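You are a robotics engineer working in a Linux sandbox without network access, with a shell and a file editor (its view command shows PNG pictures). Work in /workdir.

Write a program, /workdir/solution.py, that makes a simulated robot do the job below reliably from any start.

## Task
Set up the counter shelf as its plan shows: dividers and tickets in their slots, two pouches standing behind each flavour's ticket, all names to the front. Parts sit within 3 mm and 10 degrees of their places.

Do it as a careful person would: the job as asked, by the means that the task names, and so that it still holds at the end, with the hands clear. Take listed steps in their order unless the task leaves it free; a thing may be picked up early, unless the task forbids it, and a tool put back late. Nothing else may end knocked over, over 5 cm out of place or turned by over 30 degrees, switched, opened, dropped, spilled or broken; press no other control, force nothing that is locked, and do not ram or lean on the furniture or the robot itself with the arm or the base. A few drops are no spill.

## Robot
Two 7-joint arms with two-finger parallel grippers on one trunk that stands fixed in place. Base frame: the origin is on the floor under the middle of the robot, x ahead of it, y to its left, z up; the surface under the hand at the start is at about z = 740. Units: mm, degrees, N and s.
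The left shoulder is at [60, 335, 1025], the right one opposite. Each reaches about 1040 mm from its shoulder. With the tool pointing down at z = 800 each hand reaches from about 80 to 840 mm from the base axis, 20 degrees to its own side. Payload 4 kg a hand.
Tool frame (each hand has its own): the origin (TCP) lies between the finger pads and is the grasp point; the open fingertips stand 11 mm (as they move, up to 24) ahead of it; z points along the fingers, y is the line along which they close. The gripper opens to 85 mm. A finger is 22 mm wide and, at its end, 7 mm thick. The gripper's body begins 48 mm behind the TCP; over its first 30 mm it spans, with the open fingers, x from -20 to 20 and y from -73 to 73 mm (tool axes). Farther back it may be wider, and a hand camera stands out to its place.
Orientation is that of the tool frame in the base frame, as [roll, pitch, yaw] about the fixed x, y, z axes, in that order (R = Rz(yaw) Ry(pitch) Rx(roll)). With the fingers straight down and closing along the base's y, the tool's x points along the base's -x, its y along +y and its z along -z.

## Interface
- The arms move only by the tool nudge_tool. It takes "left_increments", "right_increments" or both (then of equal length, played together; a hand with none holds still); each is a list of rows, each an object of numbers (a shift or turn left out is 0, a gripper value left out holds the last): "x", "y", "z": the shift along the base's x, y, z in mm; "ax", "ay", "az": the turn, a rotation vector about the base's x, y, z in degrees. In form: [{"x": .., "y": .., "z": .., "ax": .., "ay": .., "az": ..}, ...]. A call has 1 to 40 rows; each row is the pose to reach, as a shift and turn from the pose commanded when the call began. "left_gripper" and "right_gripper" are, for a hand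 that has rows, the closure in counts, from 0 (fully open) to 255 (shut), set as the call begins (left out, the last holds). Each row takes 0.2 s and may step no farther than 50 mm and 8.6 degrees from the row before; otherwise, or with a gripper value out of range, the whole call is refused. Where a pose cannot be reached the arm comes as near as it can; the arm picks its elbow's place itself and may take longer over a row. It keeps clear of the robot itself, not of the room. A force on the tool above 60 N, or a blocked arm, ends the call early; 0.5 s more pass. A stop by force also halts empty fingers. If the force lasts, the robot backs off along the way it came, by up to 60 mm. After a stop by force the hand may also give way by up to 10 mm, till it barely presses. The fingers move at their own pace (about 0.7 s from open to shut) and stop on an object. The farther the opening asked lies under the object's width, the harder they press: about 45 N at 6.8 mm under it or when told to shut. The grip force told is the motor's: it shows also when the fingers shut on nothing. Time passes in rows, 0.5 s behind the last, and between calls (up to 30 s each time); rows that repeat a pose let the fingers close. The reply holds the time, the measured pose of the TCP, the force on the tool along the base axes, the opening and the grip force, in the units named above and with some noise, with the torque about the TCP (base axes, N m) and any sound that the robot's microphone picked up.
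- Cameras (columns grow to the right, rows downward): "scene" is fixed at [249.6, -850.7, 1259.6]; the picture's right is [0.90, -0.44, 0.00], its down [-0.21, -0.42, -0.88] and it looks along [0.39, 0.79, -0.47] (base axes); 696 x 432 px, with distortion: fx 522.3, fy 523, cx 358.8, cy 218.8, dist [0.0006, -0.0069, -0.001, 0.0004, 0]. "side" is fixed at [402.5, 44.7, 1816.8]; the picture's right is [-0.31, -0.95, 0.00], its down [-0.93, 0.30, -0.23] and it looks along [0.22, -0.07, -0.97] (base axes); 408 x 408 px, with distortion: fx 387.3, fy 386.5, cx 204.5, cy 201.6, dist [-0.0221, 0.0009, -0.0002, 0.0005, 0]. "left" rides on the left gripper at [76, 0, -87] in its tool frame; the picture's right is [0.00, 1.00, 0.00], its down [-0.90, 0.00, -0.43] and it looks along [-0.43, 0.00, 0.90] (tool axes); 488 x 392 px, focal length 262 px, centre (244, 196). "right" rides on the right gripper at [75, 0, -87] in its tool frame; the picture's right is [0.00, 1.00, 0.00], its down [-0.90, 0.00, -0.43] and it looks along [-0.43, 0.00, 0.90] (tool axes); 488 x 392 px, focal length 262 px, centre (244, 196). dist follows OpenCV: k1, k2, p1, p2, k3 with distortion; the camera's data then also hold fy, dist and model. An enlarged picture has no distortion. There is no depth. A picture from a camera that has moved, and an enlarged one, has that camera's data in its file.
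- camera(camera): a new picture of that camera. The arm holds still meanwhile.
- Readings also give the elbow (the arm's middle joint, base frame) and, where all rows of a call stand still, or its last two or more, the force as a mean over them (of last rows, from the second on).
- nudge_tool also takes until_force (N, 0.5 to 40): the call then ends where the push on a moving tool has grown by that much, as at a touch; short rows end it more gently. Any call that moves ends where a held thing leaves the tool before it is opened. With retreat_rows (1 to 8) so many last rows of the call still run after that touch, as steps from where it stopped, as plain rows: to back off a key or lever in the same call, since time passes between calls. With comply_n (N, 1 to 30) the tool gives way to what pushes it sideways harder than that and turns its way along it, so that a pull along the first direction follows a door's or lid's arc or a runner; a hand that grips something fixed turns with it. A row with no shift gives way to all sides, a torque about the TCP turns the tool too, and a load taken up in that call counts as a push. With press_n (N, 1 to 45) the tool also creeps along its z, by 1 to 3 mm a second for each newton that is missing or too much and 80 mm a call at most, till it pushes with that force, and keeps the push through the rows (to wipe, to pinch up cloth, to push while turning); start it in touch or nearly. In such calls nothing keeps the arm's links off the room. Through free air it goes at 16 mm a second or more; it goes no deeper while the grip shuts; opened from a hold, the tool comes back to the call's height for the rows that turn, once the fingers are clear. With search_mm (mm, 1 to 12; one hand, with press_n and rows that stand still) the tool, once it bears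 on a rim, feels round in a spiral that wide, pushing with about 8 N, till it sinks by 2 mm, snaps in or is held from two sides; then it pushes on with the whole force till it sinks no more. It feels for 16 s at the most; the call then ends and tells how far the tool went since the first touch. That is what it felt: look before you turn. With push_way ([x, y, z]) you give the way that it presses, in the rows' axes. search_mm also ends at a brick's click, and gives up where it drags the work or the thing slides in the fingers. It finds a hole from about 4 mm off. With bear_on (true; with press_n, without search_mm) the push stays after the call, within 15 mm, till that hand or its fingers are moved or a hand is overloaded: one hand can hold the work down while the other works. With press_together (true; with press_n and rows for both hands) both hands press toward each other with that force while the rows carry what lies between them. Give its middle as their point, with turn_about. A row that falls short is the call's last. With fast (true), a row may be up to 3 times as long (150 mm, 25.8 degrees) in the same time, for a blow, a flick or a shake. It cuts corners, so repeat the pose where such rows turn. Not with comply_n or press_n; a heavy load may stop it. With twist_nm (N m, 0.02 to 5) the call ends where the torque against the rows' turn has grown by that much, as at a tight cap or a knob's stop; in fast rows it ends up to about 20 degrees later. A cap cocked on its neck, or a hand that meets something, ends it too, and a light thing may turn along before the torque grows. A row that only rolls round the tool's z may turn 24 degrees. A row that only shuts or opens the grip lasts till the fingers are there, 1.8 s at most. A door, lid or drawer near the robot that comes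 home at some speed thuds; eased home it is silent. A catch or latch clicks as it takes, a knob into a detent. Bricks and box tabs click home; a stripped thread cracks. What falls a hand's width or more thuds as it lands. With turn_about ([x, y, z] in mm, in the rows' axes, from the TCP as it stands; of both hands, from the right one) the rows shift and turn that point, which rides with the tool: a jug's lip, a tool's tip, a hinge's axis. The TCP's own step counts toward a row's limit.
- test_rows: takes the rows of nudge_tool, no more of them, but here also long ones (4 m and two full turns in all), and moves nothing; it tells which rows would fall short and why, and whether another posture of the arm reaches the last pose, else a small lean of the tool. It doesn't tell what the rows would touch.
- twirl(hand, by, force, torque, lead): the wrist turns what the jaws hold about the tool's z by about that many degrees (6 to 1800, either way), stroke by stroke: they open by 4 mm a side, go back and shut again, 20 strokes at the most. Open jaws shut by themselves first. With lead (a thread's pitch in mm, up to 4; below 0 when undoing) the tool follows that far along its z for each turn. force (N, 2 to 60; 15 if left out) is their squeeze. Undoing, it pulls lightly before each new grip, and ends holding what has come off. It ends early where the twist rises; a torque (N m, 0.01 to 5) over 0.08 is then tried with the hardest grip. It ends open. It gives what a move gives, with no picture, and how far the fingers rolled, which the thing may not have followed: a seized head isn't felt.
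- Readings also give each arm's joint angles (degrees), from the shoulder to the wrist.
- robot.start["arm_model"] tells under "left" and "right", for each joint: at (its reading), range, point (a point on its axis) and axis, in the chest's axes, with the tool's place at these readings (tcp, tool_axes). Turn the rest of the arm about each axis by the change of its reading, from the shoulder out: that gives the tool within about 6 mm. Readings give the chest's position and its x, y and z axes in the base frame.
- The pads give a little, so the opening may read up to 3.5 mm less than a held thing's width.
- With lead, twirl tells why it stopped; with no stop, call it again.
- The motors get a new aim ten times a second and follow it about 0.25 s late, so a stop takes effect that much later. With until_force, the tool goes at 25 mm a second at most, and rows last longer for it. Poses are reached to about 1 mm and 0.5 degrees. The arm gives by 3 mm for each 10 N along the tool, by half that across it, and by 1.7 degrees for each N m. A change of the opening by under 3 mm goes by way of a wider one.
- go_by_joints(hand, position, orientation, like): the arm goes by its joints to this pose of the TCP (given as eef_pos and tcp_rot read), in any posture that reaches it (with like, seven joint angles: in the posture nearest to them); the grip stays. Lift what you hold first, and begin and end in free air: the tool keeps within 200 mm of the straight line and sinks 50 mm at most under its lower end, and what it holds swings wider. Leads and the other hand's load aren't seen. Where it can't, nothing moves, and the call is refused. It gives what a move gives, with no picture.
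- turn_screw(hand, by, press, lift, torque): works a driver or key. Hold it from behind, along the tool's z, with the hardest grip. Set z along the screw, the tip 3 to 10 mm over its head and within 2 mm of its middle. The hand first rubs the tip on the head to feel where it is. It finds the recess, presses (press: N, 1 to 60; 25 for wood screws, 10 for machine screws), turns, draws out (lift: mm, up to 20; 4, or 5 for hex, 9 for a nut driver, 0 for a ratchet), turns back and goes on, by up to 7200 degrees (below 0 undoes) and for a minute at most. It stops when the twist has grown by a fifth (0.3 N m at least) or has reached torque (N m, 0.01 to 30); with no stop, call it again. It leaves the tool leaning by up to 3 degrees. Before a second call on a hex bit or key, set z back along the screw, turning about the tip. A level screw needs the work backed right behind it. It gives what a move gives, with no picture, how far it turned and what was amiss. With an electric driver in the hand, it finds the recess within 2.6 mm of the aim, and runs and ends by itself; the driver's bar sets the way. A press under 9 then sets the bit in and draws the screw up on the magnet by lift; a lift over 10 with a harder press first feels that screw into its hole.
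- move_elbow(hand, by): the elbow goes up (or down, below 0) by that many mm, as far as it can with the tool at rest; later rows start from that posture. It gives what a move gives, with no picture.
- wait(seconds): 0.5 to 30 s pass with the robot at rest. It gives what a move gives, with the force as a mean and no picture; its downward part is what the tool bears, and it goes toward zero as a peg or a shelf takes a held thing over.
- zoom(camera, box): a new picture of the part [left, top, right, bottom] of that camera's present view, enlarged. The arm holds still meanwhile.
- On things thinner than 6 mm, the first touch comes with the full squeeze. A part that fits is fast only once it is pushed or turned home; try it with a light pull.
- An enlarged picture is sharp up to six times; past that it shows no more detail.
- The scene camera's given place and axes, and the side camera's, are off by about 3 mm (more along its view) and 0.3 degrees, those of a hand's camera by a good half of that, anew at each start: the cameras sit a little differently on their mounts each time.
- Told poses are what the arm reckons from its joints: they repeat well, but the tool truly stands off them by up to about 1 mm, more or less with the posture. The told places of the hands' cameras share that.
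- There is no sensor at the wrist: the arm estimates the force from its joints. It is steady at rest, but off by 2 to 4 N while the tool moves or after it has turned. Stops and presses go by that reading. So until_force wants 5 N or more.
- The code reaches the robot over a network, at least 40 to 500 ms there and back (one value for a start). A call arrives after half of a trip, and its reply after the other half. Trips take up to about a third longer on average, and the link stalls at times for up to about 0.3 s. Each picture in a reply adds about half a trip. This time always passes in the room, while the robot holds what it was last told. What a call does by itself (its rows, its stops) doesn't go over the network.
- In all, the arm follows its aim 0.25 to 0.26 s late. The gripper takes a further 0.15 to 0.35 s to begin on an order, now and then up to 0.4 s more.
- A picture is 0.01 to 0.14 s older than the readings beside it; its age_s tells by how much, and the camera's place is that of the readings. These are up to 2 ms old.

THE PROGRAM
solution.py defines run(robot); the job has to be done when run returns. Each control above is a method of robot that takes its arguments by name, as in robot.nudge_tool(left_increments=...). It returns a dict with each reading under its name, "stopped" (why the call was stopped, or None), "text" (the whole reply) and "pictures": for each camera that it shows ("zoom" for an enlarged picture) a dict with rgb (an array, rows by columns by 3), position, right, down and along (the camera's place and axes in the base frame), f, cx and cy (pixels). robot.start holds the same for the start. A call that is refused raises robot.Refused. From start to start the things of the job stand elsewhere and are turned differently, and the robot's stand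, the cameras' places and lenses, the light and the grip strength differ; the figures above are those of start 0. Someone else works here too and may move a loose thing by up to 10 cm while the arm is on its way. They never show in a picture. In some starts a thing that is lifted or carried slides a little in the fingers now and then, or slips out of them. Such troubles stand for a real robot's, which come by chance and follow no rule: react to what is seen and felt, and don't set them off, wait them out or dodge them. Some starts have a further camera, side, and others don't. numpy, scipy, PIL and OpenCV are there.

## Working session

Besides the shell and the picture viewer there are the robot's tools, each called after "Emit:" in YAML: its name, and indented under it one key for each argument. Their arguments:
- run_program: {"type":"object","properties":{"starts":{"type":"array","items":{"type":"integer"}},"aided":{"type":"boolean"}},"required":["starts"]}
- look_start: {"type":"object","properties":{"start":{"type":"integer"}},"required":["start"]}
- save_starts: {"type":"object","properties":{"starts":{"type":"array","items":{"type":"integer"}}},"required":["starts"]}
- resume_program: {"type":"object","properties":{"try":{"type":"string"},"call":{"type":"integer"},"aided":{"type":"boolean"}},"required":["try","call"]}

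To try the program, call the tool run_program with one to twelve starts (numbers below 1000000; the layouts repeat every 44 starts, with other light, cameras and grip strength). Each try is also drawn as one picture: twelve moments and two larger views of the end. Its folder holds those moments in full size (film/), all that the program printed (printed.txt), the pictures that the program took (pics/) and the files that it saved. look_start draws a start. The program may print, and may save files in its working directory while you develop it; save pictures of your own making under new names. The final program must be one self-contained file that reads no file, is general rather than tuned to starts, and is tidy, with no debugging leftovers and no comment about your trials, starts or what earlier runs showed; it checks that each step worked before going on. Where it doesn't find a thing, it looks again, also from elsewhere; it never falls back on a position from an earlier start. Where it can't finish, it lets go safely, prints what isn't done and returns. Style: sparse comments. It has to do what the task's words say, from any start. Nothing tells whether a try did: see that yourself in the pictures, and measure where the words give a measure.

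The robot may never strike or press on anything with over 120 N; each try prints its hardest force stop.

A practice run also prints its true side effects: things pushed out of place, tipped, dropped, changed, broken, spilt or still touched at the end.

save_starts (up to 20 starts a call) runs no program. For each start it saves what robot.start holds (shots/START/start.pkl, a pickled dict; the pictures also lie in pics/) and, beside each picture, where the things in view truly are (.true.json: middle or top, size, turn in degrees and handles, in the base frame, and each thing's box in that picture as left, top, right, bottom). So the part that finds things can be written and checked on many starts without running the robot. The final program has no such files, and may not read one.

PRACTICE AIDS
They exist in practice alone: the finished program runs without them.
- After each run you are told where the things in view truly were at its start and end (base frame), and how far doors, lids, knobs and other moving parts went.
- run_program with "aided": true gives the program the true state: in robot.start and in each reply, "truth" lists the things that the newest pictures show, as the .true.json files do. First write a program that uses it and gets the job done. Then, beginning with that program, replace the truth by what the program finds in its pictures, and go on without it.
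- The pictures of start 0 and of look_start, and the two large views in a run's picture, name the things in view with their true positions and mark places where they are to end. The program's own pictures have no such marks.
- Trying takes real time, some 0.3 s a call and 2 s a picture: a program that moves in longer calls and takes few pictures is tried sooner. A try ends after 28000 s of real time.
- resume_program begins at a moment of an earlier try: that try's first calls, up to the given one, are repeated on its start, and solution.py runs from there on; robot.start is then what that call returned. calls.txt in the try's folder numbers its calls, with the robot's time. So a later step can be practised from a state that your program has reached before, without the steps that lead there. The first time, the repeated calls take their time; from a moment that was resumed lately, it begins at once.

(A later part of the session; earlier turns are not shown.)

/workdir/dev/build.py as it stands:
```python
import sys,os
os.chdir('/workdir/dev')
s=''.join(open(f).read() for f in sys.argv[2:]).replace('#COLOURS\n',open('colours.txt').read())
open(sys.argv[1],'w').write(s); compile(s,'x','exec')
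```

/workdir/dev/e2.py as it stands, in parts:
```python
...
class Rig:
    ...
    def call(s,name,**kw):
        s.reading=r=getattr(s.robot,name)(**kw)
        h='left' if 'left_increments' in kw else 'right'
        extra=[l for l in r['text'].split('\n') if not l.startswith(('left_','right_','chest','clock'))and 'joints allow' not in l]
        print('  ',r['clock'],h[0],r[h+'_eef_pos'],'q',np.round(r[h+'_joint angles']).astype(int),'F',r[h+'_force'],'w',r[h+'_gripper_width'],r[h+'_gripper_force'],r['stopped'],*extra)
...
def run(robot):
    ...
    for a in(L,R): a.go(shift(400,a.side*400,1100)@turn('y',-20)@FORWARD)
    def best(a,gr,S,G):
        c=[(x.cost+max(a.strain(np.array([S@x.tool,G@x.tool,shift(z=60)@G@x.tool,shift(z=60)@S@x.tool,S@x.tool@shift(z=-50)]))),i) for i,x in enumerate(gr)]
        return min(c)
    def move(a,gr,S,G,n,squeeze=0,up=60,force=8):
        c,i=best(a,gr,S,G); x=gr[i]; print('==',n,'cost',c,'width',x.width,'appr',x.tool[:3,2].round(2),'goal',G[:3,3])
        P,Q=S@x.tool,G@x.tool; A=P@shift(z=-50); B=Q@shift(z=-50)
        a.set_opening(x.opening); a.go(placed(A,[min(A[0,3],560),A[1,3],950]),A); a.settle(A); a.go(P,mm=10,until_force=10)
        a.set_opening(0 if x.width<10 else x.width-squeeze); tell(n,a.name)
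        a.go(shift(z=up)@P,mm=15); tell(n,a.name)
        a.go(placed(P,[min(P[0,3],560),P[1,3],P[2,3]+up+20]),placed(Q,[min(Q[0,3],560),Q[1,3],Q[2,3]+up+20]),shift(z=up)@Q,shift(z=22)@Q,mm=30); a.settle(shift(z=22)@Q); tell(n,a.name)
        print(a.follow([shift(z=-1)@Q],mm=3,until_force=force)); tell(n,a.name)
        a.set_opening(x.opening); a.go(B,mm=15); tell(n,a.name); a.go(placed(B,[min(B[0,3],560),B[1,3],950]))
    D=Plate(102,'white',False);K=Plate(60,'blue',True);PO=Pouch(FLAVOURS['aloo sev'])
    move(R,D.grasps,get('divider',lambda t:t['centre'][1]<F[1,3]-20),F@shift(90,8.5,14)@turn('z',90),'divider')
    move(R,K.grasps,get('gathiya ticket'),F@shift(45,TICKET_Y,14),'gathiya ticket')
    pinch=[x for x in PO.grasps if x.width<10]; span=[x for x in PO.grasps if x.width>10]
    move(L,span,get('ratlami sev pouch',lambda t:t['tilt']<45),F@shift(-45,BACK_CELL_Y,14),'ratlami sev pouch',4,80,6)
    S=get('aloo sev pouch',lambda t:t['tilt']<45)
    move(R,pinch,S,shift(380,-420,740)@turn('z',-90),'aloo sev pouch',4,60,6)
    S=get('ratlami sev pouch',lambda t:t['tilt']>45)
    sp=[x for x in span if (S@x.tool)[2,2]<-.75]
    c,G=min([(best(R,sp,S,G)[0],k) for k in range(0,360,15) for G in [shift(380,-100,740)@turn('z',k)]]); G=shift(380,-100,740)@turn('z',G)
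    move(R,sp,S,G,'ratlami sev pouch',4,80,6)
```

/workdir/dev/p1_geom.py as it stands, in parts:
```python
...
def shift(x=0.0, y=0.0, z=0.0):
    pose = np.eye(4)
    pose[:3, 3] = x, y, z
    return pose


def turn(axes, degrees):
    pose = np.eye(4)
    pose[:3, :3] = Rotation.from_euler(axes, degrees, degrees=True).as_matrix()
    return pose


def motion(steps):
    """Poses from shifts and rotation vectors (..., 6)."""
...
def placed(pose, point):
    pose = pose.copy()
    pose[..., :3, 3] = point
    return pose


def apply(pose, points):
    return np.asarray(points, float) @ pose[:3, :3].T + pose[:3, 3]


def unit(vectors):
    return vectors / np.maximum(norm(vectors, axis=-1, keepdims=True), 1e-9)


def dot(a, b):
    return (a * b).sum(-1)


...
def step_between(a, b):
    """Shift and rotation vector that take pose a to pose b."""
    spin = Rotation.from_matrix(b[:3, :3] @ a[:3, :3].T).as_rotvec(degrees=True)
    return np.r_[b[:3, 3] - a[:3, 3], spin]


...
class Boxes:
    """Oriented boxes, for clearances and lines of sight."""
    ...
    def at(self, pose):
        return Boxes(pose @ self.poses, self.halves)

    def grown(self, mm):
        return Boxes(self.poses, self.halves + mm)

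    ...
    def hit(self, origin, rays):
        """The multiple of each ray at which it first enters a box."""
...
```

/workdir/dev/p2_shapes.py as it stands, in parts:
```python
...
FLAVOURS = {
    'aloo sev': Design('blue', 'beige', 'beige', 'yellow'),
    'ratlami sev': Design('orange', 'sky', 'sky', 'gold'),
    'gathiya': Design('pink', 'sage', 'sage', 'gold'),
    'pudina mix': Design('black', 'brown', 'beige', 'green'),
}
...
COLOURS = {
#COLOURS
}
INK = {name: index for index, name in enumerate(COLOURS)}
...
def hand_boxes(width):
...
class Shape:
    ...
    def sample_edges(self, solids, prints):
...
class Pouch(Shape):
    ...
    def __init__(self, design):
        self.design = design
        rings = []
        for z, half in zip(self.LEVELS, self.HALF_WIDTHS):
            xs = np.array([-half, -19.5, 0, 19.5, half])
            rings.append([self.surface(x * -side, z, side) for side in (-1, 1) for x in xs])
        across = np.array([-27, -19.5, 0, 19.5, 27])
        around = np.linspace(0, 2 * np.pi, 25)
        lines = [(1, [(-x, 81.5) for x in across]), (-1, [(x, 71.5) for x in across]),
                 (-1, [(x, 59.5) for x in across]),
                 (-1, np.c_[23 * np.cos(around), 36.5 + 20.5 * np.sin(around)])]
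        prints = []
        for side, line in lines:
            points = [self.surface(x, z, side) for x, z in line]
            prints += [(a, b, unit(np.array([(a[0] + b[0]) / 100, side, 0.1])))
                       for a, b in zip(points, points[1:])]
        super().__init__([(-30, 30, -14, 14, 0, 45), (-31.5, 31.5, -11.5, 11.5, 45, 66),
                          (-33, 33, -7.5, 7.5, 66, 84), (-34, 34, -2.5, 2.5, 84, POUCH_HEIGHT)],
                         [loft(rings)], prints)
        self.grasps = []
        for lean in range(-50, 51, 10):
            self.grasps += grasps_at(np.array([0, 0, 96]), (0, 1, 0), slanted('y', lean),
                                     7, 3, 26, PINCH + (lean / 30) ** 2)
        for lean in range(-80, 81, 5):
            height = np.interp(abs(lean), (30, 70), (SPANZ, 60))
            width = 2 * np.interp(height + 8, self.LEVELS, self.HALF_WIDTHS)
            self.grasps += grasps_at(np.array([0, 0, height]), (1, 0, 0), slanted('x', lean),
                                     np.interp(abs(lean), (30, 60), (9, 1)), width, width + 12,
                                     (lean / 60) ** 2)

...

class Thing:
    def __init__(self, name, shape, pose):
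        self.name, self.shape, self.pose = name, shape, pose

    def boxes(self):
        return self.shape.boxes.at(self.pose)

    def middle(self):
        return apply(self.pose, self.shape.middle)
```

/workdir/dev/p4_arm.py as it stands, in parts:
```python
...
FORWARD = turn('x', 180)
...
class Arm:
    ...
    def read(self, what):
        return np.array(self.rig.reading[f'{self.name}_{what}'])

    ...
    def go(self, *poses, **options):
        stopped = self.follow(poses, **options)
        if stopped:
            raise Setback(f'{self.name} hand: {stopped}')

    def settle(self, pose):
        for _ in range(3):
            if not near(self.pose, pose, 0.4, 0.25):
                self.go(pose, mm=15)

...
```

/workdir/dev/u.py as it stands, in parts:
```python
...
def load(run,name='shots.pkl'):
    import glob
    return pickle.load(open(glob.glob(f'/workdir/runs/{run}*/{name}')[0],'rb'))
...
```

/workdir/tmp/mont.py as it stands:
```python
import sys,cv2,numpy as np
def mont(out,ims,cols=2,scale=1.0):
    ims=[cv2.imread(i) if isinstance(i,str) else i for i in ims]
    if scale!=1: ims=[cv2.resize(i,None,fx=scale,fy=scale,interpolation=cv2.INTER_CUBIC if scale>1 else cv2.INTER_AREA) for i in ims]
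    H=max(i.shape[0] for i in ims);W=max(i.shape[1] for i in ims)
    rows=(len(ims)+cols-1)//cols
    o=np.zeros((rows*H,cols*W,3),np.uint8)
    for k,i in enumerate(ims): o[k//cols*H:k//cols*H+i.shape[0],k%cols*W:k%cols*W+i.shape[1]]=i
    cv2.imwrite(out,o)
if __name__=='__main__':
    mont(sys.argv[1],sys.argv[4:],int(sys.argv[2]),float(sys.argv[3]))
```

```bash
cd /workdir/dev; sed -n 3,42p ../runs/005_start4/printed.txt | cut -c1-130; python3 - <<'E'
s=open('e2.py').read()
s=s.replace("a.go(placed(B,[min(B[0,3],560),B[1,3],950]))","a.go(placed(B,[min(B[0,3],560),B[1,3],950]),shift(400,a.side*400,1100)@turn('y',-20)@FORWARD)")
s='\n'.join(l for l in s.split('\n') if not l.startswith(('    move(R,D','    move(R,K')))
s=s.replace("    def best(","""    for row in ({'x':30},{},{},{'x':1},{},{},{'x':-1},{},{'z':.5},{'z':.5},{'z':.5},{'z':-.5},{'z':-.5},{'z':-.5},{},{'y':.5},{'y':.5},{'y':.5},{'y':-.5},{'y':-.5},{'y':-.5}):
        print(row,end=''); g.call('nudge_tool',right_increments=[row])
    def best(""")
s=s.replace("a.settle(A); ","").replace("a.settle(shift(z=22)@Q); ","")
open('e2.py','w').write(s)
E
python3 build.py ../solution.py p1_geom.py p2_shapes.py p4_arm.py e2.py
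```

```text
== divider cost 0.003122533154038186 width 3 appr [-0. -0. -1.] goal [656.5 -60.  754. ]
   14.2 r [399.8, -400.1, 1100.0] q [-29  -9 -10 108  -9  62  22] F [-5.9, 0.1, -5.5] w 20.7 0.1 None
   17.7 r [496.1, -5.4, 841.2] q [ 21  47 -29  82  25  58 -55] F [-7.0, 0.7, -3.5] w 20.7 0.0 None
   18.6 r [496.1, -6.2, 841.2] q [ 20  47 -29  82  24  58 -55] F [-6.8, 1.5, -5.4] w 20.7 0.1 None
   21.3 r [496.2, -6.2, 791.2] q [ 22  51 -27  84  26  52 -56] F [0.4, -0.6, 1.4] w 20.7 0.1 None
   22.8 r [496.1, -6.4, 791.0] q [ 22  51 -27  84  26  52 -56] F [0.8, 0.2, 1.8] w 2.7 27.5 None
TRUTH [([496.0, 66.0, 766.0], -90.0, 0), ([496.0, 30.0, 766.0], -90.0, 0), ([496.0, -7.0, 766.0], -90.0, 0)]
   24.7 r [496.1, -6.1, 851.3] q [ 20  46 -30  81  25  59 -55] F [0.0, -0.6, 0.6] w 2.7 26.7 None
TRUTH [([496.0, 66.0, 766.0], -90.0, 0), ([496.0, 30.0, 766.0], -90.0, 0), ([496.0, -6.0, 826.0], -90.0, 0)]
   27.7 r [656.7, -59.8, 818.5] q [ 14  62 -28  51  26  72 -37] F [-0.9, 0.0, 2.2] w 2.7 27.2 None
   28.6 r [656.4, -59.9, 819.3] q [ 14  62 -28  51  26  72 -37] F [-0.3, -0.5, 1.4] w 2.7 27.0 None
TRUTH [([496.0, 66.0, 766.0], -90.0, 0), ([496.0, 30.0, 766.0], -90.0, 0), ([656.0, -60.0, 794.0], -90.0, 0)]
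   31.1 r [656.5, -59.9, 797.2] q [ 14  63 -28  52  26  69 -37] F [-1.1, 0.1, 2.1] w 2.7 26.4 None
None
TRUTH [([496.0, 66.0, 766.0], -90.0, 0), ([496.0, 30.0, 766.0], -90.0, 0), ([657.0, -60.0, 772.0], -90.0, 0)]
   32.9 r [656.5, -60.0, 796.1] q [ 14  64 -27  52  26  69 -37] F [-1.4, 0.0, 0.7] w 20.1 0.0 None
   34.4 r [655.8, -60.0, 847.7] q [ 15  60 -28  50  25  75 -36] F [-1.1, -0.2, -0.7] w 20.1 0.1 None
TRUTH [([496.0, 66.0, 766.0], -90.0, 0), ([496.0, 30.0, 766.0], -90.0, 0), ([657.0, -60.0, 772.0], -90.0, 0)]
   36.1 r [560.2, -60.6, 949.1] q [ 13  43 -32  66  22  76 -43] F [0.1, 0.0, 0.2] w 20.1 0.0 None
== gathiya ticket cost 0.0 width 3 appr [-0. -0. -1.] goal [592. -15. 754.]
   37.2 r [560.1, -60.4, 949.2] q [ 13  44 -32  66  22  76 -43] F [0.0, 0.5, 0.2] w 20.1 0.0 None
   41.2 r [519.9, -85.1, 841.5] q [  1  51 -49  86  42  62  30] F [1.5, 0.2, 0.7] w 20.1 0.1 None
   42.1 r [520.2, -85.3, 840.7] q [  1  51 -49  86  42  62  30] F [1.1, 0.4, 1.6] w 20.1 0.0 None
   43.0 r [520.5, -84.0, 841.7] q [  1  51 -49  86  42  62  30] F [2.0, -0.1, 1.5] w 20.1 0.1 None
   44.0 r [520.2, -85.3, 840.7] q [  1  51 -49  86  42  62  30] F [2.0, -0.2, 0.5] w 20.1 0.1 None
   46.7 r [519.7, -85.1, 791.4] q [  3  55 -46  88  45  57  28] F [0.1, -1.1, 0.6] w 20.1 0.1 None
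   48.4 r [519.6, -85.1, 791.4] q [  3  55 -46  88  45  57  28] F [0.0, -1.7, 1.0] w 2.7 26.6 None
TRUTH [([520.0, -85.0, 766.0], -90.0, 0)]
   50.1 r [520.4, -84.8, 851.6] q [  1  50 -50  86  41  64  30] F [-0.2, -0.4, -0.7] w 2.7 26.8 None
TRUTH [([520.0, -85.0, 826.0], -90.0, 0)]
   52.7 r [591.6, -15.1, 818.5] q [ 12  62 -46  62  42  71  35] F [0.8, 1.6, 1.4] w 2.7 27.2 None
   53.5 r [591.7, -15.3, 818.8] q [ 12  62 -46  62  42  71  35] F [0.3, 1.7, 1.0] w 2.7 26.6 None
   54.4 r [592.0, -14.3, 819.8] q [ 12  62 -46  62  42  71  35] F [-0.3, 0.9, -1.0] w 2.7 27.0 None
   55.3 r [592.5, -16.0, 818.4] q [ 12  62 -46  63  43  71  35] F [-0.7, 0.9, -0.2] w 2.7 27.2 None
TRUTH [([593.0, -16.0, 793.0], -90.0, 0)]
   57.9 r [592.2, -15.0, 797.6] q [ 12  64 -46  64  43  69  35] F [1.5, -1.1, 2.9] w 2.7 27.1 None
None
TRUTH [([592.0, -15.0, 772.0], -90.0, 0)]
   59.6 r [591.7, -14.6, 796.4] q [ 12  64 -46  64  43  68  35] F [1.0, -0.9, 0.4] w 20.1 0.0 None
   61.2 r [591.7, -14.6, 846.9] q [ 12  60 -48  61  42  74  36] F [-1.1, -0.4, -0.3] w 20.1 0.1 None
```

Emit:
run_program:
  starts: [4]
  aided: true

```text
start 4: the program crashed; ended at 90 s after 56 calls; force stops 0; side effects: face gathiya2 is still touched; picture: runs/006_start4/film.png
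truly, at the start (base frame, mm): counter shelf frame middle [648.0, 30.0, 777.0], turned -90.0 degrees; row divider middle [496.0, 66.0, 766.0], turned -90.0 degrees; row divider middle [496.0, 30.0, 766.0], turned -90.0 degrees; row divider middle [496.0, -6.0, 766.0], turned -90.0 degrees; aloo sev ticket middle [472.0, -85.0, 766.0], turned -90.0 degrees; small aloo sev pouch middle [529.0, 412.0, 755.0], turned -86.0 degrees; small aloo sev pouch middle [649.0, -336.0, 796.0], turned -45.0 degrees; ratlami sev ticket middle [472.0, 145.0, 766.0], turned -90.0 degrees; small ratlami sev pouch middle [534.0, -247.0, 755.0], turned 86.0 degrees; small ratlami sev pouch middle [648.0, 304.0, 797.0], turned -100.0 degrees; gathiya ticket middle [520.0, -85.0, 766.0], turned -90.0 degrees; small gathiya pouch middle [529.0, 301.0, 754.0], turned 87.0 degrees; small gathiya pouch middle [651.0, -245.0, 796.0], turned 83.0 degrees; pudina mix ticket middle [520.0, 145.0, 766.0], turned -90.0 degrees; small pudina mix pouch middle [534.0, -344.0, 755.0], turned -86.0 degrees; small pudina mix pouch middle [647.0, 407.0, 796.0], turned 96.0 degrees
truly, at the end (base frame, mm): counter shelf frame middle [648.0, 30.0, 777.0], turned -90.0 degrees; row divider middle [496.0, 66.0, 766.0], turned -90.0 degrees; row divider middle [496.0, 30.0, 766.0], turned -90.0 degrees; row divider middle [496.0, -6.0, 766.0], turned -90.0 degrees; aloo sev ticket middle [472.0, -85.0, 766.0], turned -90.0 degrees; small aloo sev pouch middle [529.0, 412.0, 755.0], turned -86.0 degrees; small aloo sev pouch middle [381.0, -420.0, 792.0], turned -88.0 degrees; ratlami sev ticket middle [472.0, 145.0, 766.0], turned -90.0 degrees; small ratlami sev pouch middle [534.0, -247.0, 755.0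], turned 86.0 degrees; small ratlami sev pouch middle [677.0, 75.0, 807.0], turned -90.0 degrees; gathiya ticket middle [520.0, -85.0, 766.0], turned -90.0 degrees; small gathiya pouch middle [529.0, 301.0, 754.0], turned 87.0 degrees; small gathiya pouch middle [651.0, -244.0, 796.0], turned 83.0 degrees; pudina mix ticket middle [520.0, 145.0, 766.0], turned -90.0 degrees; small pudina mix pouch middle [534.0, -344.0, 755.0], turned -86.0 degrees; small pudina mix pouch middle [647.0, 407.0, 796.0], turned 96.0 degrees
 8.4 31.8 None
TRUTH [([529.0, 412.0, 755.0], -86.0, 98), ([649.0, -336.0, 858.0], -44.0, 1)]
   71.4 r [379.6, -423.4, 873.8] q [-25  21   1 119 -14  45 -54] F [3.1, -0.3, 0.6] w 8.4 31.7 None
TRUTH [([529.0, 412.0, 755.0], -86.0, 98), ([380.0, -420.0, 815.0], -88.0, 1)]
   74.0 r [380.2, -422.5, 852.4] q [-24  23   1 121 -14  41 -54] F [1.3, -0.3, 1.0] w 8.4 32.3 None
None
TRUTH [([529.0, 412.0, 755.0], -86.0, 98), ([380.0, -420.0, 793.0], -88.0, 1)]
   75.7 r [380.2, -422.5, 852.7] q [-24  23   1 121 -14  41 -54] F [1.1, -0.3, 0.5] w 26.1 0.1 None
   77.2 r [380.2, -432.0, 902.0] q [-24  18   2 116 -12  51 -55] F [0.1, -1.5, 0.3] w 26.1 0.0 None
TRUTH [([529.0, 412.0, 755.0], -86.0, 98), ([381.0, -420.0, 792.0], -88.0, 0)]
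   81.6 r [399.7, -399.7, 1099.8] q [-20  -9  -3 108  -7  62  19] F [-2.9, -1.3, -0.1] w 26.1 0.1 None
== ratlami sev pouch cost 2.9293894908574494 width 64.09821428571429 appr [-0.   -0.91 -0.42] goal [ 380. -100.  740.]
   83.5 r [399.6, -399.8, 1099.9] q [-20  -9  -3 108  -7  62  19] F [-3.1, -1.0, -0.1] w 75.6 0.1 None
   86.7 r [581.1, -249.8, 809.4] q [  3  70 -10  39   3 104 -13] F [0.1, 1.0, -0.7] w 75.9 0.0 None
   89.5 r [560.1, -250.1, 778.1] q [  2  68 -10  49   3  94 -13] F [-1.5, -1.5, 0.0] w 75.9 0.1 stopped in row 5 (right hand): the force on the tool changed by as much as was asked; the commanded pose now lies on the row's line, as far along as the tool got stopped in row 5 (right hand): the force on the tool changed by as much as was asked; the commanded pose now lies on the row's line, as far along as the tool got
Traceback (most recent call last):
  File "solution.py", line 559, in run
    move(R,sp,S,G,'ratlami sev pouch',4,80,6)
    ~~~~^^^^^^^^^^^^^^^^^^^^^^^^^^^^^^^^^^^^^
  File "solution.py", line 545, in move
    a.set_opening(x.opening); a.go(placed(A,[min(A[0,3],560),A[1,3],950]),A); a.go(P,mm=10,until_force=10)
                                                                              ~~~~^^^^^^^^^^^^^^^^^^^^^^^^
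  File "solution.py", line 506, in go
    raise Setback(f'{self.name} hand: {stopped}')
<run_path>.Setback: right hand: stopped in row 5 (right hand): the force on the tool changed by as much as was asked; the commanded pose now lies on the row's line, as far along as the tool got
```

```bash
cd /workdir; cut -c1-140 runs/006_start4/printed.txt | sed 's/q \[[^]]*\]//' | head -62
```

```text
   6.0 l [399.9, 400.1, 1100.0]  F [-3.3, -5.8, 7.0] w 85.2 0.0 None
   12.1 r [400.4, -400.7, 1100.1]  F [-6.8, 0.1, -5.2] w 85.2 0.0 None
{'x': 30}   13.0 r [429.9, -400.2, 1100.4]  F [-7.8, 0.1, -4.1] w 85.2 0.0 None
{}   13.9 r [429.5, -400.3, 1100.3]  F [-7.7, 0.6, -4.9] w 85.2 0.1 None
{}   14.8 r [429.5, -400.3, 1100.3]  F [-7.8, 0.5, -4.9] w 85.2 0.1 None
{'x': 1}   15.7 r [431.0, -399.9, 1100.3]  F [-8.3, -0.1, -4.6] w 85.2 0.1 None
{}   16.5 r [430.9, -400.0, 1100.3]  F [-8.3, 0.3, -4.5] w 85.2 0.1 None
{}   17.4 r [430.9, -400.0, 1100.4]  F [-8.0, 0.1, -4.2] w 85.2 0.2 None
{'x': -1}   18.3 r [430.0, -400.9, 1100.3]  F [-7.0, 0.3, -4.4] w 85.2 0.1 None
{}   19.2 r [429.6, -400.5, 1100.3]  F [-7.8, 0.9, -4.8] w 85.2 0.0 None
{'z': 0.5}   20.0 r [429.6, -400.5, 1100.3]  F [-7.6, 0.9, -5.0] w 85.2 0.1 None
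{'z': 0.5}   20.9 r [429.7, -400.2, 1101.1]  F [-8.1, 1.4, -5.3] w 85.2 0.0 None
{'z': 0.5}   21.9 r [429.8, -400.2, 1101.1]  F [-7.8, 1.4, -5.0] w 85.2 0.0 None
{'z': -0.5}   22.7 r [429.8, -400.2, 1101.1]  F [-7.5, 1.3, -5.2] w 85.2 0.1 None
{'z': -0.5}   23.6 r [429.8, -400.4, 1100.5]  F [-6.8, 1.4, -5.2] w 85.2 0.0 None
{'z': -0.5}   24.5 r [429.7, -400.4, 1100.4]  F [-7.0, 1.0, -5.1] w 85.2 0.0 None
{}   25.4 r [429.7, -400.4, 1100.4]  F [-6.9, 0.9, -4.6] w 85.2 0.0 None
{'y': 0.5}   26.2 r [430.3, -399.5, 1100.4]  F [-8.0, 0.9, -4.3] w 85.2 0.1 None
{'y': 0.5}   27.1 r [430.3, -399.6, 1100.3]  F [-8.2, 0.9, -3.9] w 85.2 0.1 None
{'y': 0.5}   28.0 r [430.2, -399.6, 1100.4]  F [-8.4, 1.1, -3.8] w 85.2 0.0 None
{'y': -0.5}   28.9 r [430.2, -399.6, 1100.4]  F [-7.9, 1.2, -4.0] w 85.2 0.0 None
{'y': -0.5}   29.7 r [430.2, -399.6, 1100.4]  F [-8.0, 1.3, -4.6] w 85.2 0.0 None
{'y': -0.5}   30.6 r [429.5, -400.6, 1100.5]  F [-8.1, 1.4, -4.6] w 85.2 0.0 None
== ratlami sev pouch cost 0.010418094224699493 width 68.0 appr [-0.    0.09 -1.  ] goal [676.7  75.  754. ]
   32.1 l [399.8, 400.0, 1100.1]  F [-4.2, -5.0, 6.3] w 80.4 0.1 None
   34.6 l [642.9, 304.0, 886.8]  F [-4.6, -4.7, 6.8] w 80.4 0.2 None
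   37.3 l [647.8, 304.6, 836.9]  F [0.1, 1.3, 0.0] w 80.4 0.1 None
   38.8 l [647.8, 304.4, 838.1]  F [-0.1, 1.5, 0.9] w 67.5 9.5 None
TRUTH [([534.0, -247.0, 755.0], 86.0, 98), ([648.0, 304.0, 797.0], -100.0, 0)]
   40.9 l [647.0, 304.3, 917.1]  F [0.6, -0.1, -1.1] w 67.5 9.5 None
TRUTH [([534.0, -247.0, 755.0], 86.0, 98), ([648.0, 304.0, 875.0], -100.0, 0)]
   45.5 l [675.9, 74.9, 868.7]  F [1.1, 0.3, -0.5] w 67.5 9.3 None
TRUTH [([534.0, -247.0, 755.0], 86.0, 98), ([677.0, 75.0, 827.0], -90.0, 0)]
   48.0 l [676.7, 74.6, 848.3]  F [-1.5, 0.4, 4.0] w 67.5 9.3 None
None
TRUTH [([534.0, -247.0, 755.0], 86.0, 98), ([677.0, 74.0, 807.0], -90.0, 0)]
   49.8 l [675.8, 75.0, 846.5]  F [-0.4, 0.3, 0.7] w 79.5 0.1 None
   51.2 l [672.0, 75.1, 896.5]  F [-1.3, -0.7, -1.2] w 80.1 0.1 None
TRUTH [([534.0, -247.0, 755.0], 86.0, 98), ([677.0, 75.0, 807.0], -90.0, 0)]
   55.8 l [400.9, 399.5, 1099.7]  F [2.1, -1.0, -0.3] w 79.5 0.0 None
== aloo sev pouch cost 0.15580418887213734 width 3 appr [-0.17 -0.   -0.98] goal [ 380. -420.  740.]
   57.9 r [429.8, -400.3, 1100.6]  F [-8.9, -1.2, -5.0] w 26.4 0.0 None
   61.1 r [657.7, -344.0, 905.4]  F [-8.2, 2.6, -4.2] w 26.4 0.0 None
   63.8 r [650.6, -338.2, 855.6]  F [1.7, -0.7, -0.6] w 26.4 0.0 None
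   65.5 r [650.7, -338.2, 856.0]  F [2.1, 0.8, -0.5] w 8.4 32.0 None
TRUTH [([529.0, 412.0, 755.0], -86.0, 98), ([648.0, -336.0, 797.0], -44.0, 1)]
   67.5 r [651.3, -338.0, 917.2]  F [2.3, -0.2, -1.2] w 8.4 31.8 None
TRUTH [([529.0, 412.0, 755.0], -86.0, 98), ([649.0, -336.0, 858.0], -44.0, 1)]
   71.4 r [379.6, -423.4, 873.8]  F [3.1, -0.3, 0.6] w 8.4 31.7 None
TRUTH [([529.0, 412.0, 755.0], -86.0, 98), ([380.0, -420.0, 815.0], -88.0, 1)]
   74.0 r [380.2, -422.5, 852.4]  F [1.3, -0.3, 1.0] w 8.4 32.3 None
None
TRUTH [([529.0, 412.0, 755.0], -86.0, 98), ([380.0, -420.0, 793.0], -88.0, 1)]
   75.7 r [380.2, -422.5, 852.7]  F [1.1, -0.3, 0.5] w 26.1 0.1 None
   77.2 r [380.2, -432.0, 902.0]  F [0.1, -1.5, 0.3] w 26.1 0.0 None
TRUTH [([529.0, 412.0, 755.0], -86.0, 98), ([381.0, -420.0, 792.0], -88.0, 0)]
   81.6 r [399.7, -399.7, 1099.8]  F [-2.9, -1.3, -0.1] w 26.1 0.1 None
== ratlami sev pouch cost 2.9293894908574494 width 64.09821428571429 appr [-0.   -0.91 -0.42] goal [ 380. -100.  740.]
   83.5 r [399.6, -399.8, 1099.9]  F [-3.1, -1.0, -0.1] w 75.6 0.1 None
   86.7 r [581.1, -249.8, 809.4]  F [0.1, 1.0, -0.7] w 75.9 0.0 None
   89.5 r [560.1, -250.1, 778.1]  F [-1.5, -1.5, 0.0] w 75.9 0.1 stopped in row 5 (right hand): the force on 
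Traceback (most recent call last):
```

```bash
cd /workdir/dev; cat > p3_vision.py <<'E'


# ---------------------------------------------------------------- vision

WOOD = np.array([150, 116, 80], np.float32)
Fit = namedtuple('Fit', 'pose support count')


def tints(rgb):
    red, green, blue = np.moveaxis(np.log(rgb + 12), -1, 0)
    return np.stack([np.log(rgb.mean(-1) + 12), red - green, green - blue], -1)


def likeness(rgb):
    """How likely each colour is under each ink (last axis)."""
    light, red, yellow = np.moveaxis(tints(rgb), -1, 0)[..., None]
    light_0, red_0, yellow_0, *spreads = np.array(list(COLOURS.values()), np.float32).T
    hue = np.arctan2(yellow_0, red_0)
    red, yellow = red - red_0, yellow - yellow_0
    offsets = (light - light_0, red * np.cos(hue) + yellow * np.sin(hue),
               yellow * np.cos(hue) - red * np.sin(hue))
    distance = sum((offset / spread) ** 2 for offset, spread in zip(offsets, spreads))
    return (1 + distance / 5) ** -4 * np.sqrt(5e-4 / np.prod(spreads, 0))


class View:
    """A picture with its camera's pose and the parts of the robot that may hide things."""

    def __init__(self, picture, pose, gain, robot, doubt):
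        self.rgb = cv2.GaussianBlur(picture['rgb'].astype(np.float32) * gain, (0, 0), 0.7)
        self.pose, self.robot, self.doubt = pose, robot, doubt
        self.focal, self.centre = picture['f'], np.array([picture['cx'], picture['cy']]) - 0.5
        self.size = np.array(self.rgb.shape[1::-1])

    @property
    def eye(self):
        return self.pose[:3, 3]

    def project(self, points):
        local = (points - self.eye) @ self.pose[:3, :3]
        depth = np.maximum(local[..., 2], 1)
        return local[..., :2] / depth[..., None] * self.focal + self.centre, depth

    def rays(self, pixels):
        return np.c_[(pixels - self.centre) / self.focal, np.ones(len(pixels))] @ self.pose[:3, :3].T

    def contains(self, pixels):
        return ((pixels >= 3) & (pixels < self.size - 4)).all(-1)

    def sample(self, pixels):
        flat = pixels.astype(np.float32).reshape(len(pixels), -1, 2)
        found = cv2.remap(self.rgb, flat, None, cv2.INTER_LINEAR, borderMode=cv2.BORDER_REPLICATE)
        return found.reshape(pixels.shape[:-1] + (3,))

    def sees(self, points, cover):
        seen = self.contains(self.project(points)[0])
        seen[seen] = (self.robot + cover).hit(self.eye, points[seen] - self.eye) > 1
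        return seen

    def visible_outline(self, shape, pose, cover):
        outline = shape.outline
        sight = unit(apply(inv(pose), self.eye) - outline.points)
        printed = dot(outline.normals, outline.beyond) < -0.99
        chosen = np.nonzero((dot(outline.normals, sight) > 0.3 * printed)
                            & (dot(outline.beyond, sight) <= 0))[0]
        if shape.hollow:
            cover = cover + shape.boxes.at(pose).grown(-0.2)
        return chosen[self.sees(apply(pose, outline.points[chosen]), cover)]

    def find_edges(self, shape, pose, chosen, reach):
        """For outline points: the plane through the eye and the edge seen near each, and its worth."""
        outline, each = shape.outline, np.arange(len(chosen))
        points = apply(pose, outline.points[chosen])
        pixels, depth = self.project(points)
        along = unit(self.project(points + outline.tangents[chosen] @ pose[:3, :3].T)[0] - pixels)
        stride = np.clip(reach * self.focal / depth / 12, 0.6, 4)[:, None]
        outward = np.c_[-along[:, 1], along[:, 0]] * stride
        across = pixels[:, None] + np.arange(-17, 18)[:, None] * outward[:, None]
        beside = np.arange(-2, 3)[:, None] * (along * np.maximum(stride, 1))[:, None, None]
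        profile = self.sample(across[:, :, None] + beside).mean(2)

        before, after = profile[:, 2:-6] + profile[:, 3:-5], profile[:, 5:-3] + profile[:, 6:-2]
        change = (after - before) / ((after + before) / 2 + 50)
        grey = change.mean(-1)
        contrast = np.sqrt(grey ** 2 + 3 * ((change - grey[..., None]) ** 2).sum(-1))
        slope = norm(after - before, axis=-1)

        alike = likeness(profile)
        own = np.sqrt(alike[each, :, outline.inks[chosen]] / (alike.max(-1) + 0.003))
        own = (own[:, :-3] + own[:, 1:-2] + own[:, 2:-1] + own[:, 3:]) / 4
        inside, outside = own[:, :-7], own[:, 7:]
        worth = np.tanh(np.maximum(contrast[:, 1:-1] - 0.02, 0) / 0.13)
        worth *= 0.1 + 0.4 * inside + 0.6 * np.maximum(inside - outside, 0)
        worth *= (slope[:, 1:-1] >= slope[:, :-2]) & (slope[:, 1:-1] >= slope[:, 2:])
        mm = np.arange(-12, 13) * stride * (depth / self.focal)[:, None]
        best = (worth * np.exp(-0.7 * (mm / reach) ** 2)).argmax(1)
        left, peak, right = (slope[each, best + k] for k in range(3))
        offset = best - 12 + np.clip((right - left) / (4 * peak - 2 * left - 2 * right + 1e-6), -1, 1)
        pixels = pixels + offset[:, None] * outward
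        planes = unit(np.cross(self.rays(pixels), self.rays(pixels + 10 * along)))
        return planes, worth[each, best], depth / self.focal


def fit_outline(views, shape, start, cover, freedom, axes=None, reaches=(6, 4, 2.5, 1.5, 1.5)):
    """Moves a shape onto the edges in the views; freedom is its expected play along and about the axes."""
    if axes is None:
        axes = shift(*apply(start, shape.middle))
    stiffness = np.diag(1 / np.square(freedom))
    step, pose, back = np.zeros(6), start, inv(axes)
    for reach in reaches:
        found = []
        for view in views:
            chosen = view.visible_outline(shape, pose, cover)
            if len(chosen):
                planes, worth, grain = view.find_edges(shape, pose, chosen, reach)
                trust = 1 / (1 + 4 * grain ** 2 + view.doubt ** 2 * len(chosen) / 8)
                found.append((shape.outline.points[chosen], planes, planes @ view.eye, worth, grain, trust))
        if not found:
            return Fit(start, 0.0, 0)
        model, planes, levels, worth, grain, trust = map(np.concatenate, zip(*found))
        for scale in (reach, reach / 2, reach / 3, reach / 3):
            points = apply(pose, model)
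            misses = dot(points, planes) - levels
            normals = planes @ axes[:3, :3]
            slopes = np.c_[normals, np.radians(np.cross(apply(back, points) - step[:3], normals))]
            weighted = slopes.T * trust * worth / (1 + (misses / (scale + grain / 2)) ** 2) ** 2
            step -= np.linalg.solve(weighted @ slopes + stiffness, weighted @ misses + stiffness @ step)
            pose = axes @ motion(step) @ back @ start
    misses = dot(apply(pose, model), planes) - levels
    agreeing = np.minimum(worth / 0.35, 1) * np.exp(-(misses / (1.1 + grain)) ** 2)
    return Fit(pose, agreeing.mean(), len(model))


class Evidence:
    """For each pixel of a view and each ink: how much better it explains the pixel than the fixtures do."""

    def __init__(self, view, fixtures, cover):
        self.view = view
        self.columns, rows = view.size // 2
        pixels = np.mgrid[:rows, :self.columns].reshape(2, -1)[::-1].T * 2 + 0.5
        self.rays = view.rays(pixels)
        self.ground, behind = np.full(len(pixels), np.inf), np.full(len(pixels), INK['steel'])
        for fixture in fixtures:
            depth = fixture.boxes().hit(view.eye, self.rays)
            behind[depth < self.ground] = INK[fixture.shape.colour]
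            self.ground = np.minimum(self.ground, depth)
        self.free = self.ground + 6
        self.hide(view.robot + cover)
        small = cv2.resize(view.rgb[:2 * rows, :2 * self.columns], None, fx=0.5, fy=0.5)
        alike = likeness(small.reshape(-1, 3))
        rival = alike[np.arange(len(pixels)), behind] + 0.12 * alike.max(1) + 0.003
        self.gains = np.clip(np.log((alike + 0.002) / rival[:, None]), -2, 2) / 2

    def hide(self, boxes):
        self.free = np.minimum(self.free, boxes.hit(self.view.eye, self.rays))

    def score(self, skin, poses):
        """The evidence for a skin at each pose, and the area seen."""
        turns = poses[:, :3, :3].transpose(0, 2, 1)
        points = skin.points @ turns + poses[:, None, :3, 3]
        pixels, depth = self.view.project(points)
        seen = self.view.contains(pixels)
        cells = ((pixels + 0.5) / 2).astype(int)
        cells = (cells[..., 1] * self.columns + cells[..., 0]) * seen
        sight = turns @ unit(self.view.eye - points.mean(1))[..., None]
        areas = np.maximum(sight[..., 0] @ skin.normals.T, 0) * skin.areas
        areas *= seen & (depth < self.free[cells])
        return dot(areas, self.gains[cells, skin.inks]), areas.sum(1)
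E
cat > colours.txt <<'E'
    'wood': (4.85,.23,.33,.2,.04,.03),
    'slate': (4.4,-.15,-.15,.35,.08,.05),
    'steel': (4.85,0,-.02,.3,.05,.04),
    'walnut': (4.5,.2,.15,.3,.08,.04),
    'white': (5.2,.03,.05,.35,.06,.03),
    'black': (3.7,-.02,-.04,.3,.08,.06),
    'blue': (4.5,-.5,-.55,.3,.25,.12),
    'orange': (4.7,.7,.45,.3,.2,.12),
    'pink': (4.9,.5,-.3,.3,.15,.08),
    'beige': (5.1,.08,.14,.3,.06,.04),
    'sky': (5.2,-.13,-.03,.3,.06,.04),
    'sage': (5.1,-.05,.15,.3,.06,.04),
    'brown': (4.,.2,.2,.3,.08,.06),
    'yellow': (4.7,.1,.9,.3,.25,.1),
    'gold': (4.7,.3,.8,.3,.25,.1),
    'green': (4.1,-.3,.6,.35,.25,.12),
    'pad': (4.5,.02,.02,.3,.06,.05),
E
python3 - <<'E'
s=open('p2_shapes.py').read()
s=s.replace("PINCH + ","0.3 + ").replace("(SPANZ, 60)","(85, 52)").replace("(9, 1)","(9, 4)").replace("7, 3, 26,","5, 8, 30,")
s=s.replace("class Thing:",'''class Pads(Shape):
    """The grey sides of the open finger pads, in the tool's frame."""
    spacing = 1.3
    INNER, OUTER, HEEL, TIP = 44.15, 49.45, -26.3, 8.7

    def __init__(self):
        prints = []
        for y0, y1 in ((self.INNER, self.OUTER), (-self.OUTER, -self.INNER)):
            strip = np.array([(11, y0, self.HEEL), (11, y1, self.HEEL),
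                              (11, y1, self.TIP), (11, y0, self.TIP)])
            prints += [(a, b, np.array([1.0, 0, 0])) for a, b in zip(np.roll(strip, 1, 0), strip)]
        self.outline = self.sample_edges((), prints)

    def ink(self, point, normal):
        return 'pad'


class Thing:''')
open('p2_shapes.py','w').write(s)
E
cat > v.py <<'E'
import subprocess,sys,json,glob,time
subprocess.run([sys.executable,'/workdir/dev/build.py','lib.py','p1_geom.py','p2_shapes.py','p3_vision.py'],check=True)
from u import *
from lib import *
np.set_printoptions(precision=2,suppress=True,linewidth=170)
def camT(p):
    T=shift(*p['position']);T[:3,:3]=Rotation.from_matrix(np.c_[p['right'],p['down'],p['along']]).as_matrix();return T
def tpose(t):
    c=shift(*t['centre'])@turn('z',t['yaw']+(90 if 'divider' in t['name'] else 0))
    if t['tilt']>45: c=c@turn('x',t['tilt']*np.sign(t['yaw']))
    c=c@shift(z=-t['size'][2]/2)
    if 'frame' in t['name']: c[2,3]=740
    return c
def draw(v,items,cover=Boxes(),sc=1,im=None):
    if im is None: im=cv2.resize(np.clip(v.rgb[...,::-1]*1.15,0,255).astype('u1'),None,fx=sc,fy=sc,interpolation=cv2.INTER_CUBIC)
    for sh,T,col in items:
        ch=v.visible_outline(sh,T,cover)
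        for u in (v.project(apply(T,sh.outline.points[ch]))[0]+.5)*sc-.5: cv2.circle(im,tuple((u*16).round().astype(int)),14,col,-1,cv2.LINE_AA,4)
    return im
def gain_of(p): return WOOD/np.median(p['rgb'][:90].reshape(-1,3),0).astype('f')
E
cat > t1.py <<'E'
from v import *
st,S=pickle.load(open('../tmp/cal004.pkl','rb'))
g=gain_of(st['pictures']['right'])
def V(p): return View(p,camT(p),g,hand_boxes(p['w']['right']).at(p['T']['right']).grown(1),0)
ims=[]
for t in st['truth']:
    if 'pouch' in t['name'] and t['centre'][1]<0:
        sh=Pouch(FLAVOURS[t['name'][6:-6]]); vs=[V(p) for p in S if p['tag']==t['name']]
        t0=time.time();f=fit_outline(vs,sh,tpose(t),Boxes(),(20,20,3,2,2,20)); print(t['name'],step_between(tpose(t)@shift(z=52),f.pose@shift(z=52)),f.support,f.count,time.time()-t0)
        ims+=[draw(v,[(sh,f.pose,(0,255,0))]) for v in vs[:3]]
mont('../tmp/a.png',ims,4)
E
python3 t1.py
```

```text
small aloo sev pouch [ 0.88  0.08 -4.16 -0.12 -0.25  0.06] 0.5956884622796713 771 0.09689855575561523
small ratlami sev pouch [ 0.02 -0.5  -2.03 -0.31 -0.46  0.61] 0.7615548888868028 410 0.05421280860900879
small gathiya pouch [-0.3   1.07 -1.98  0.1  -1.24 -3.41] 0.5615479923961773 697 0.09089779853820801
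small pudina mix pouch [-0.8  -0.79 -3.26 -2.36 -0.04  0.42] 0.7305227034563583 584 0.12115097045898438
```

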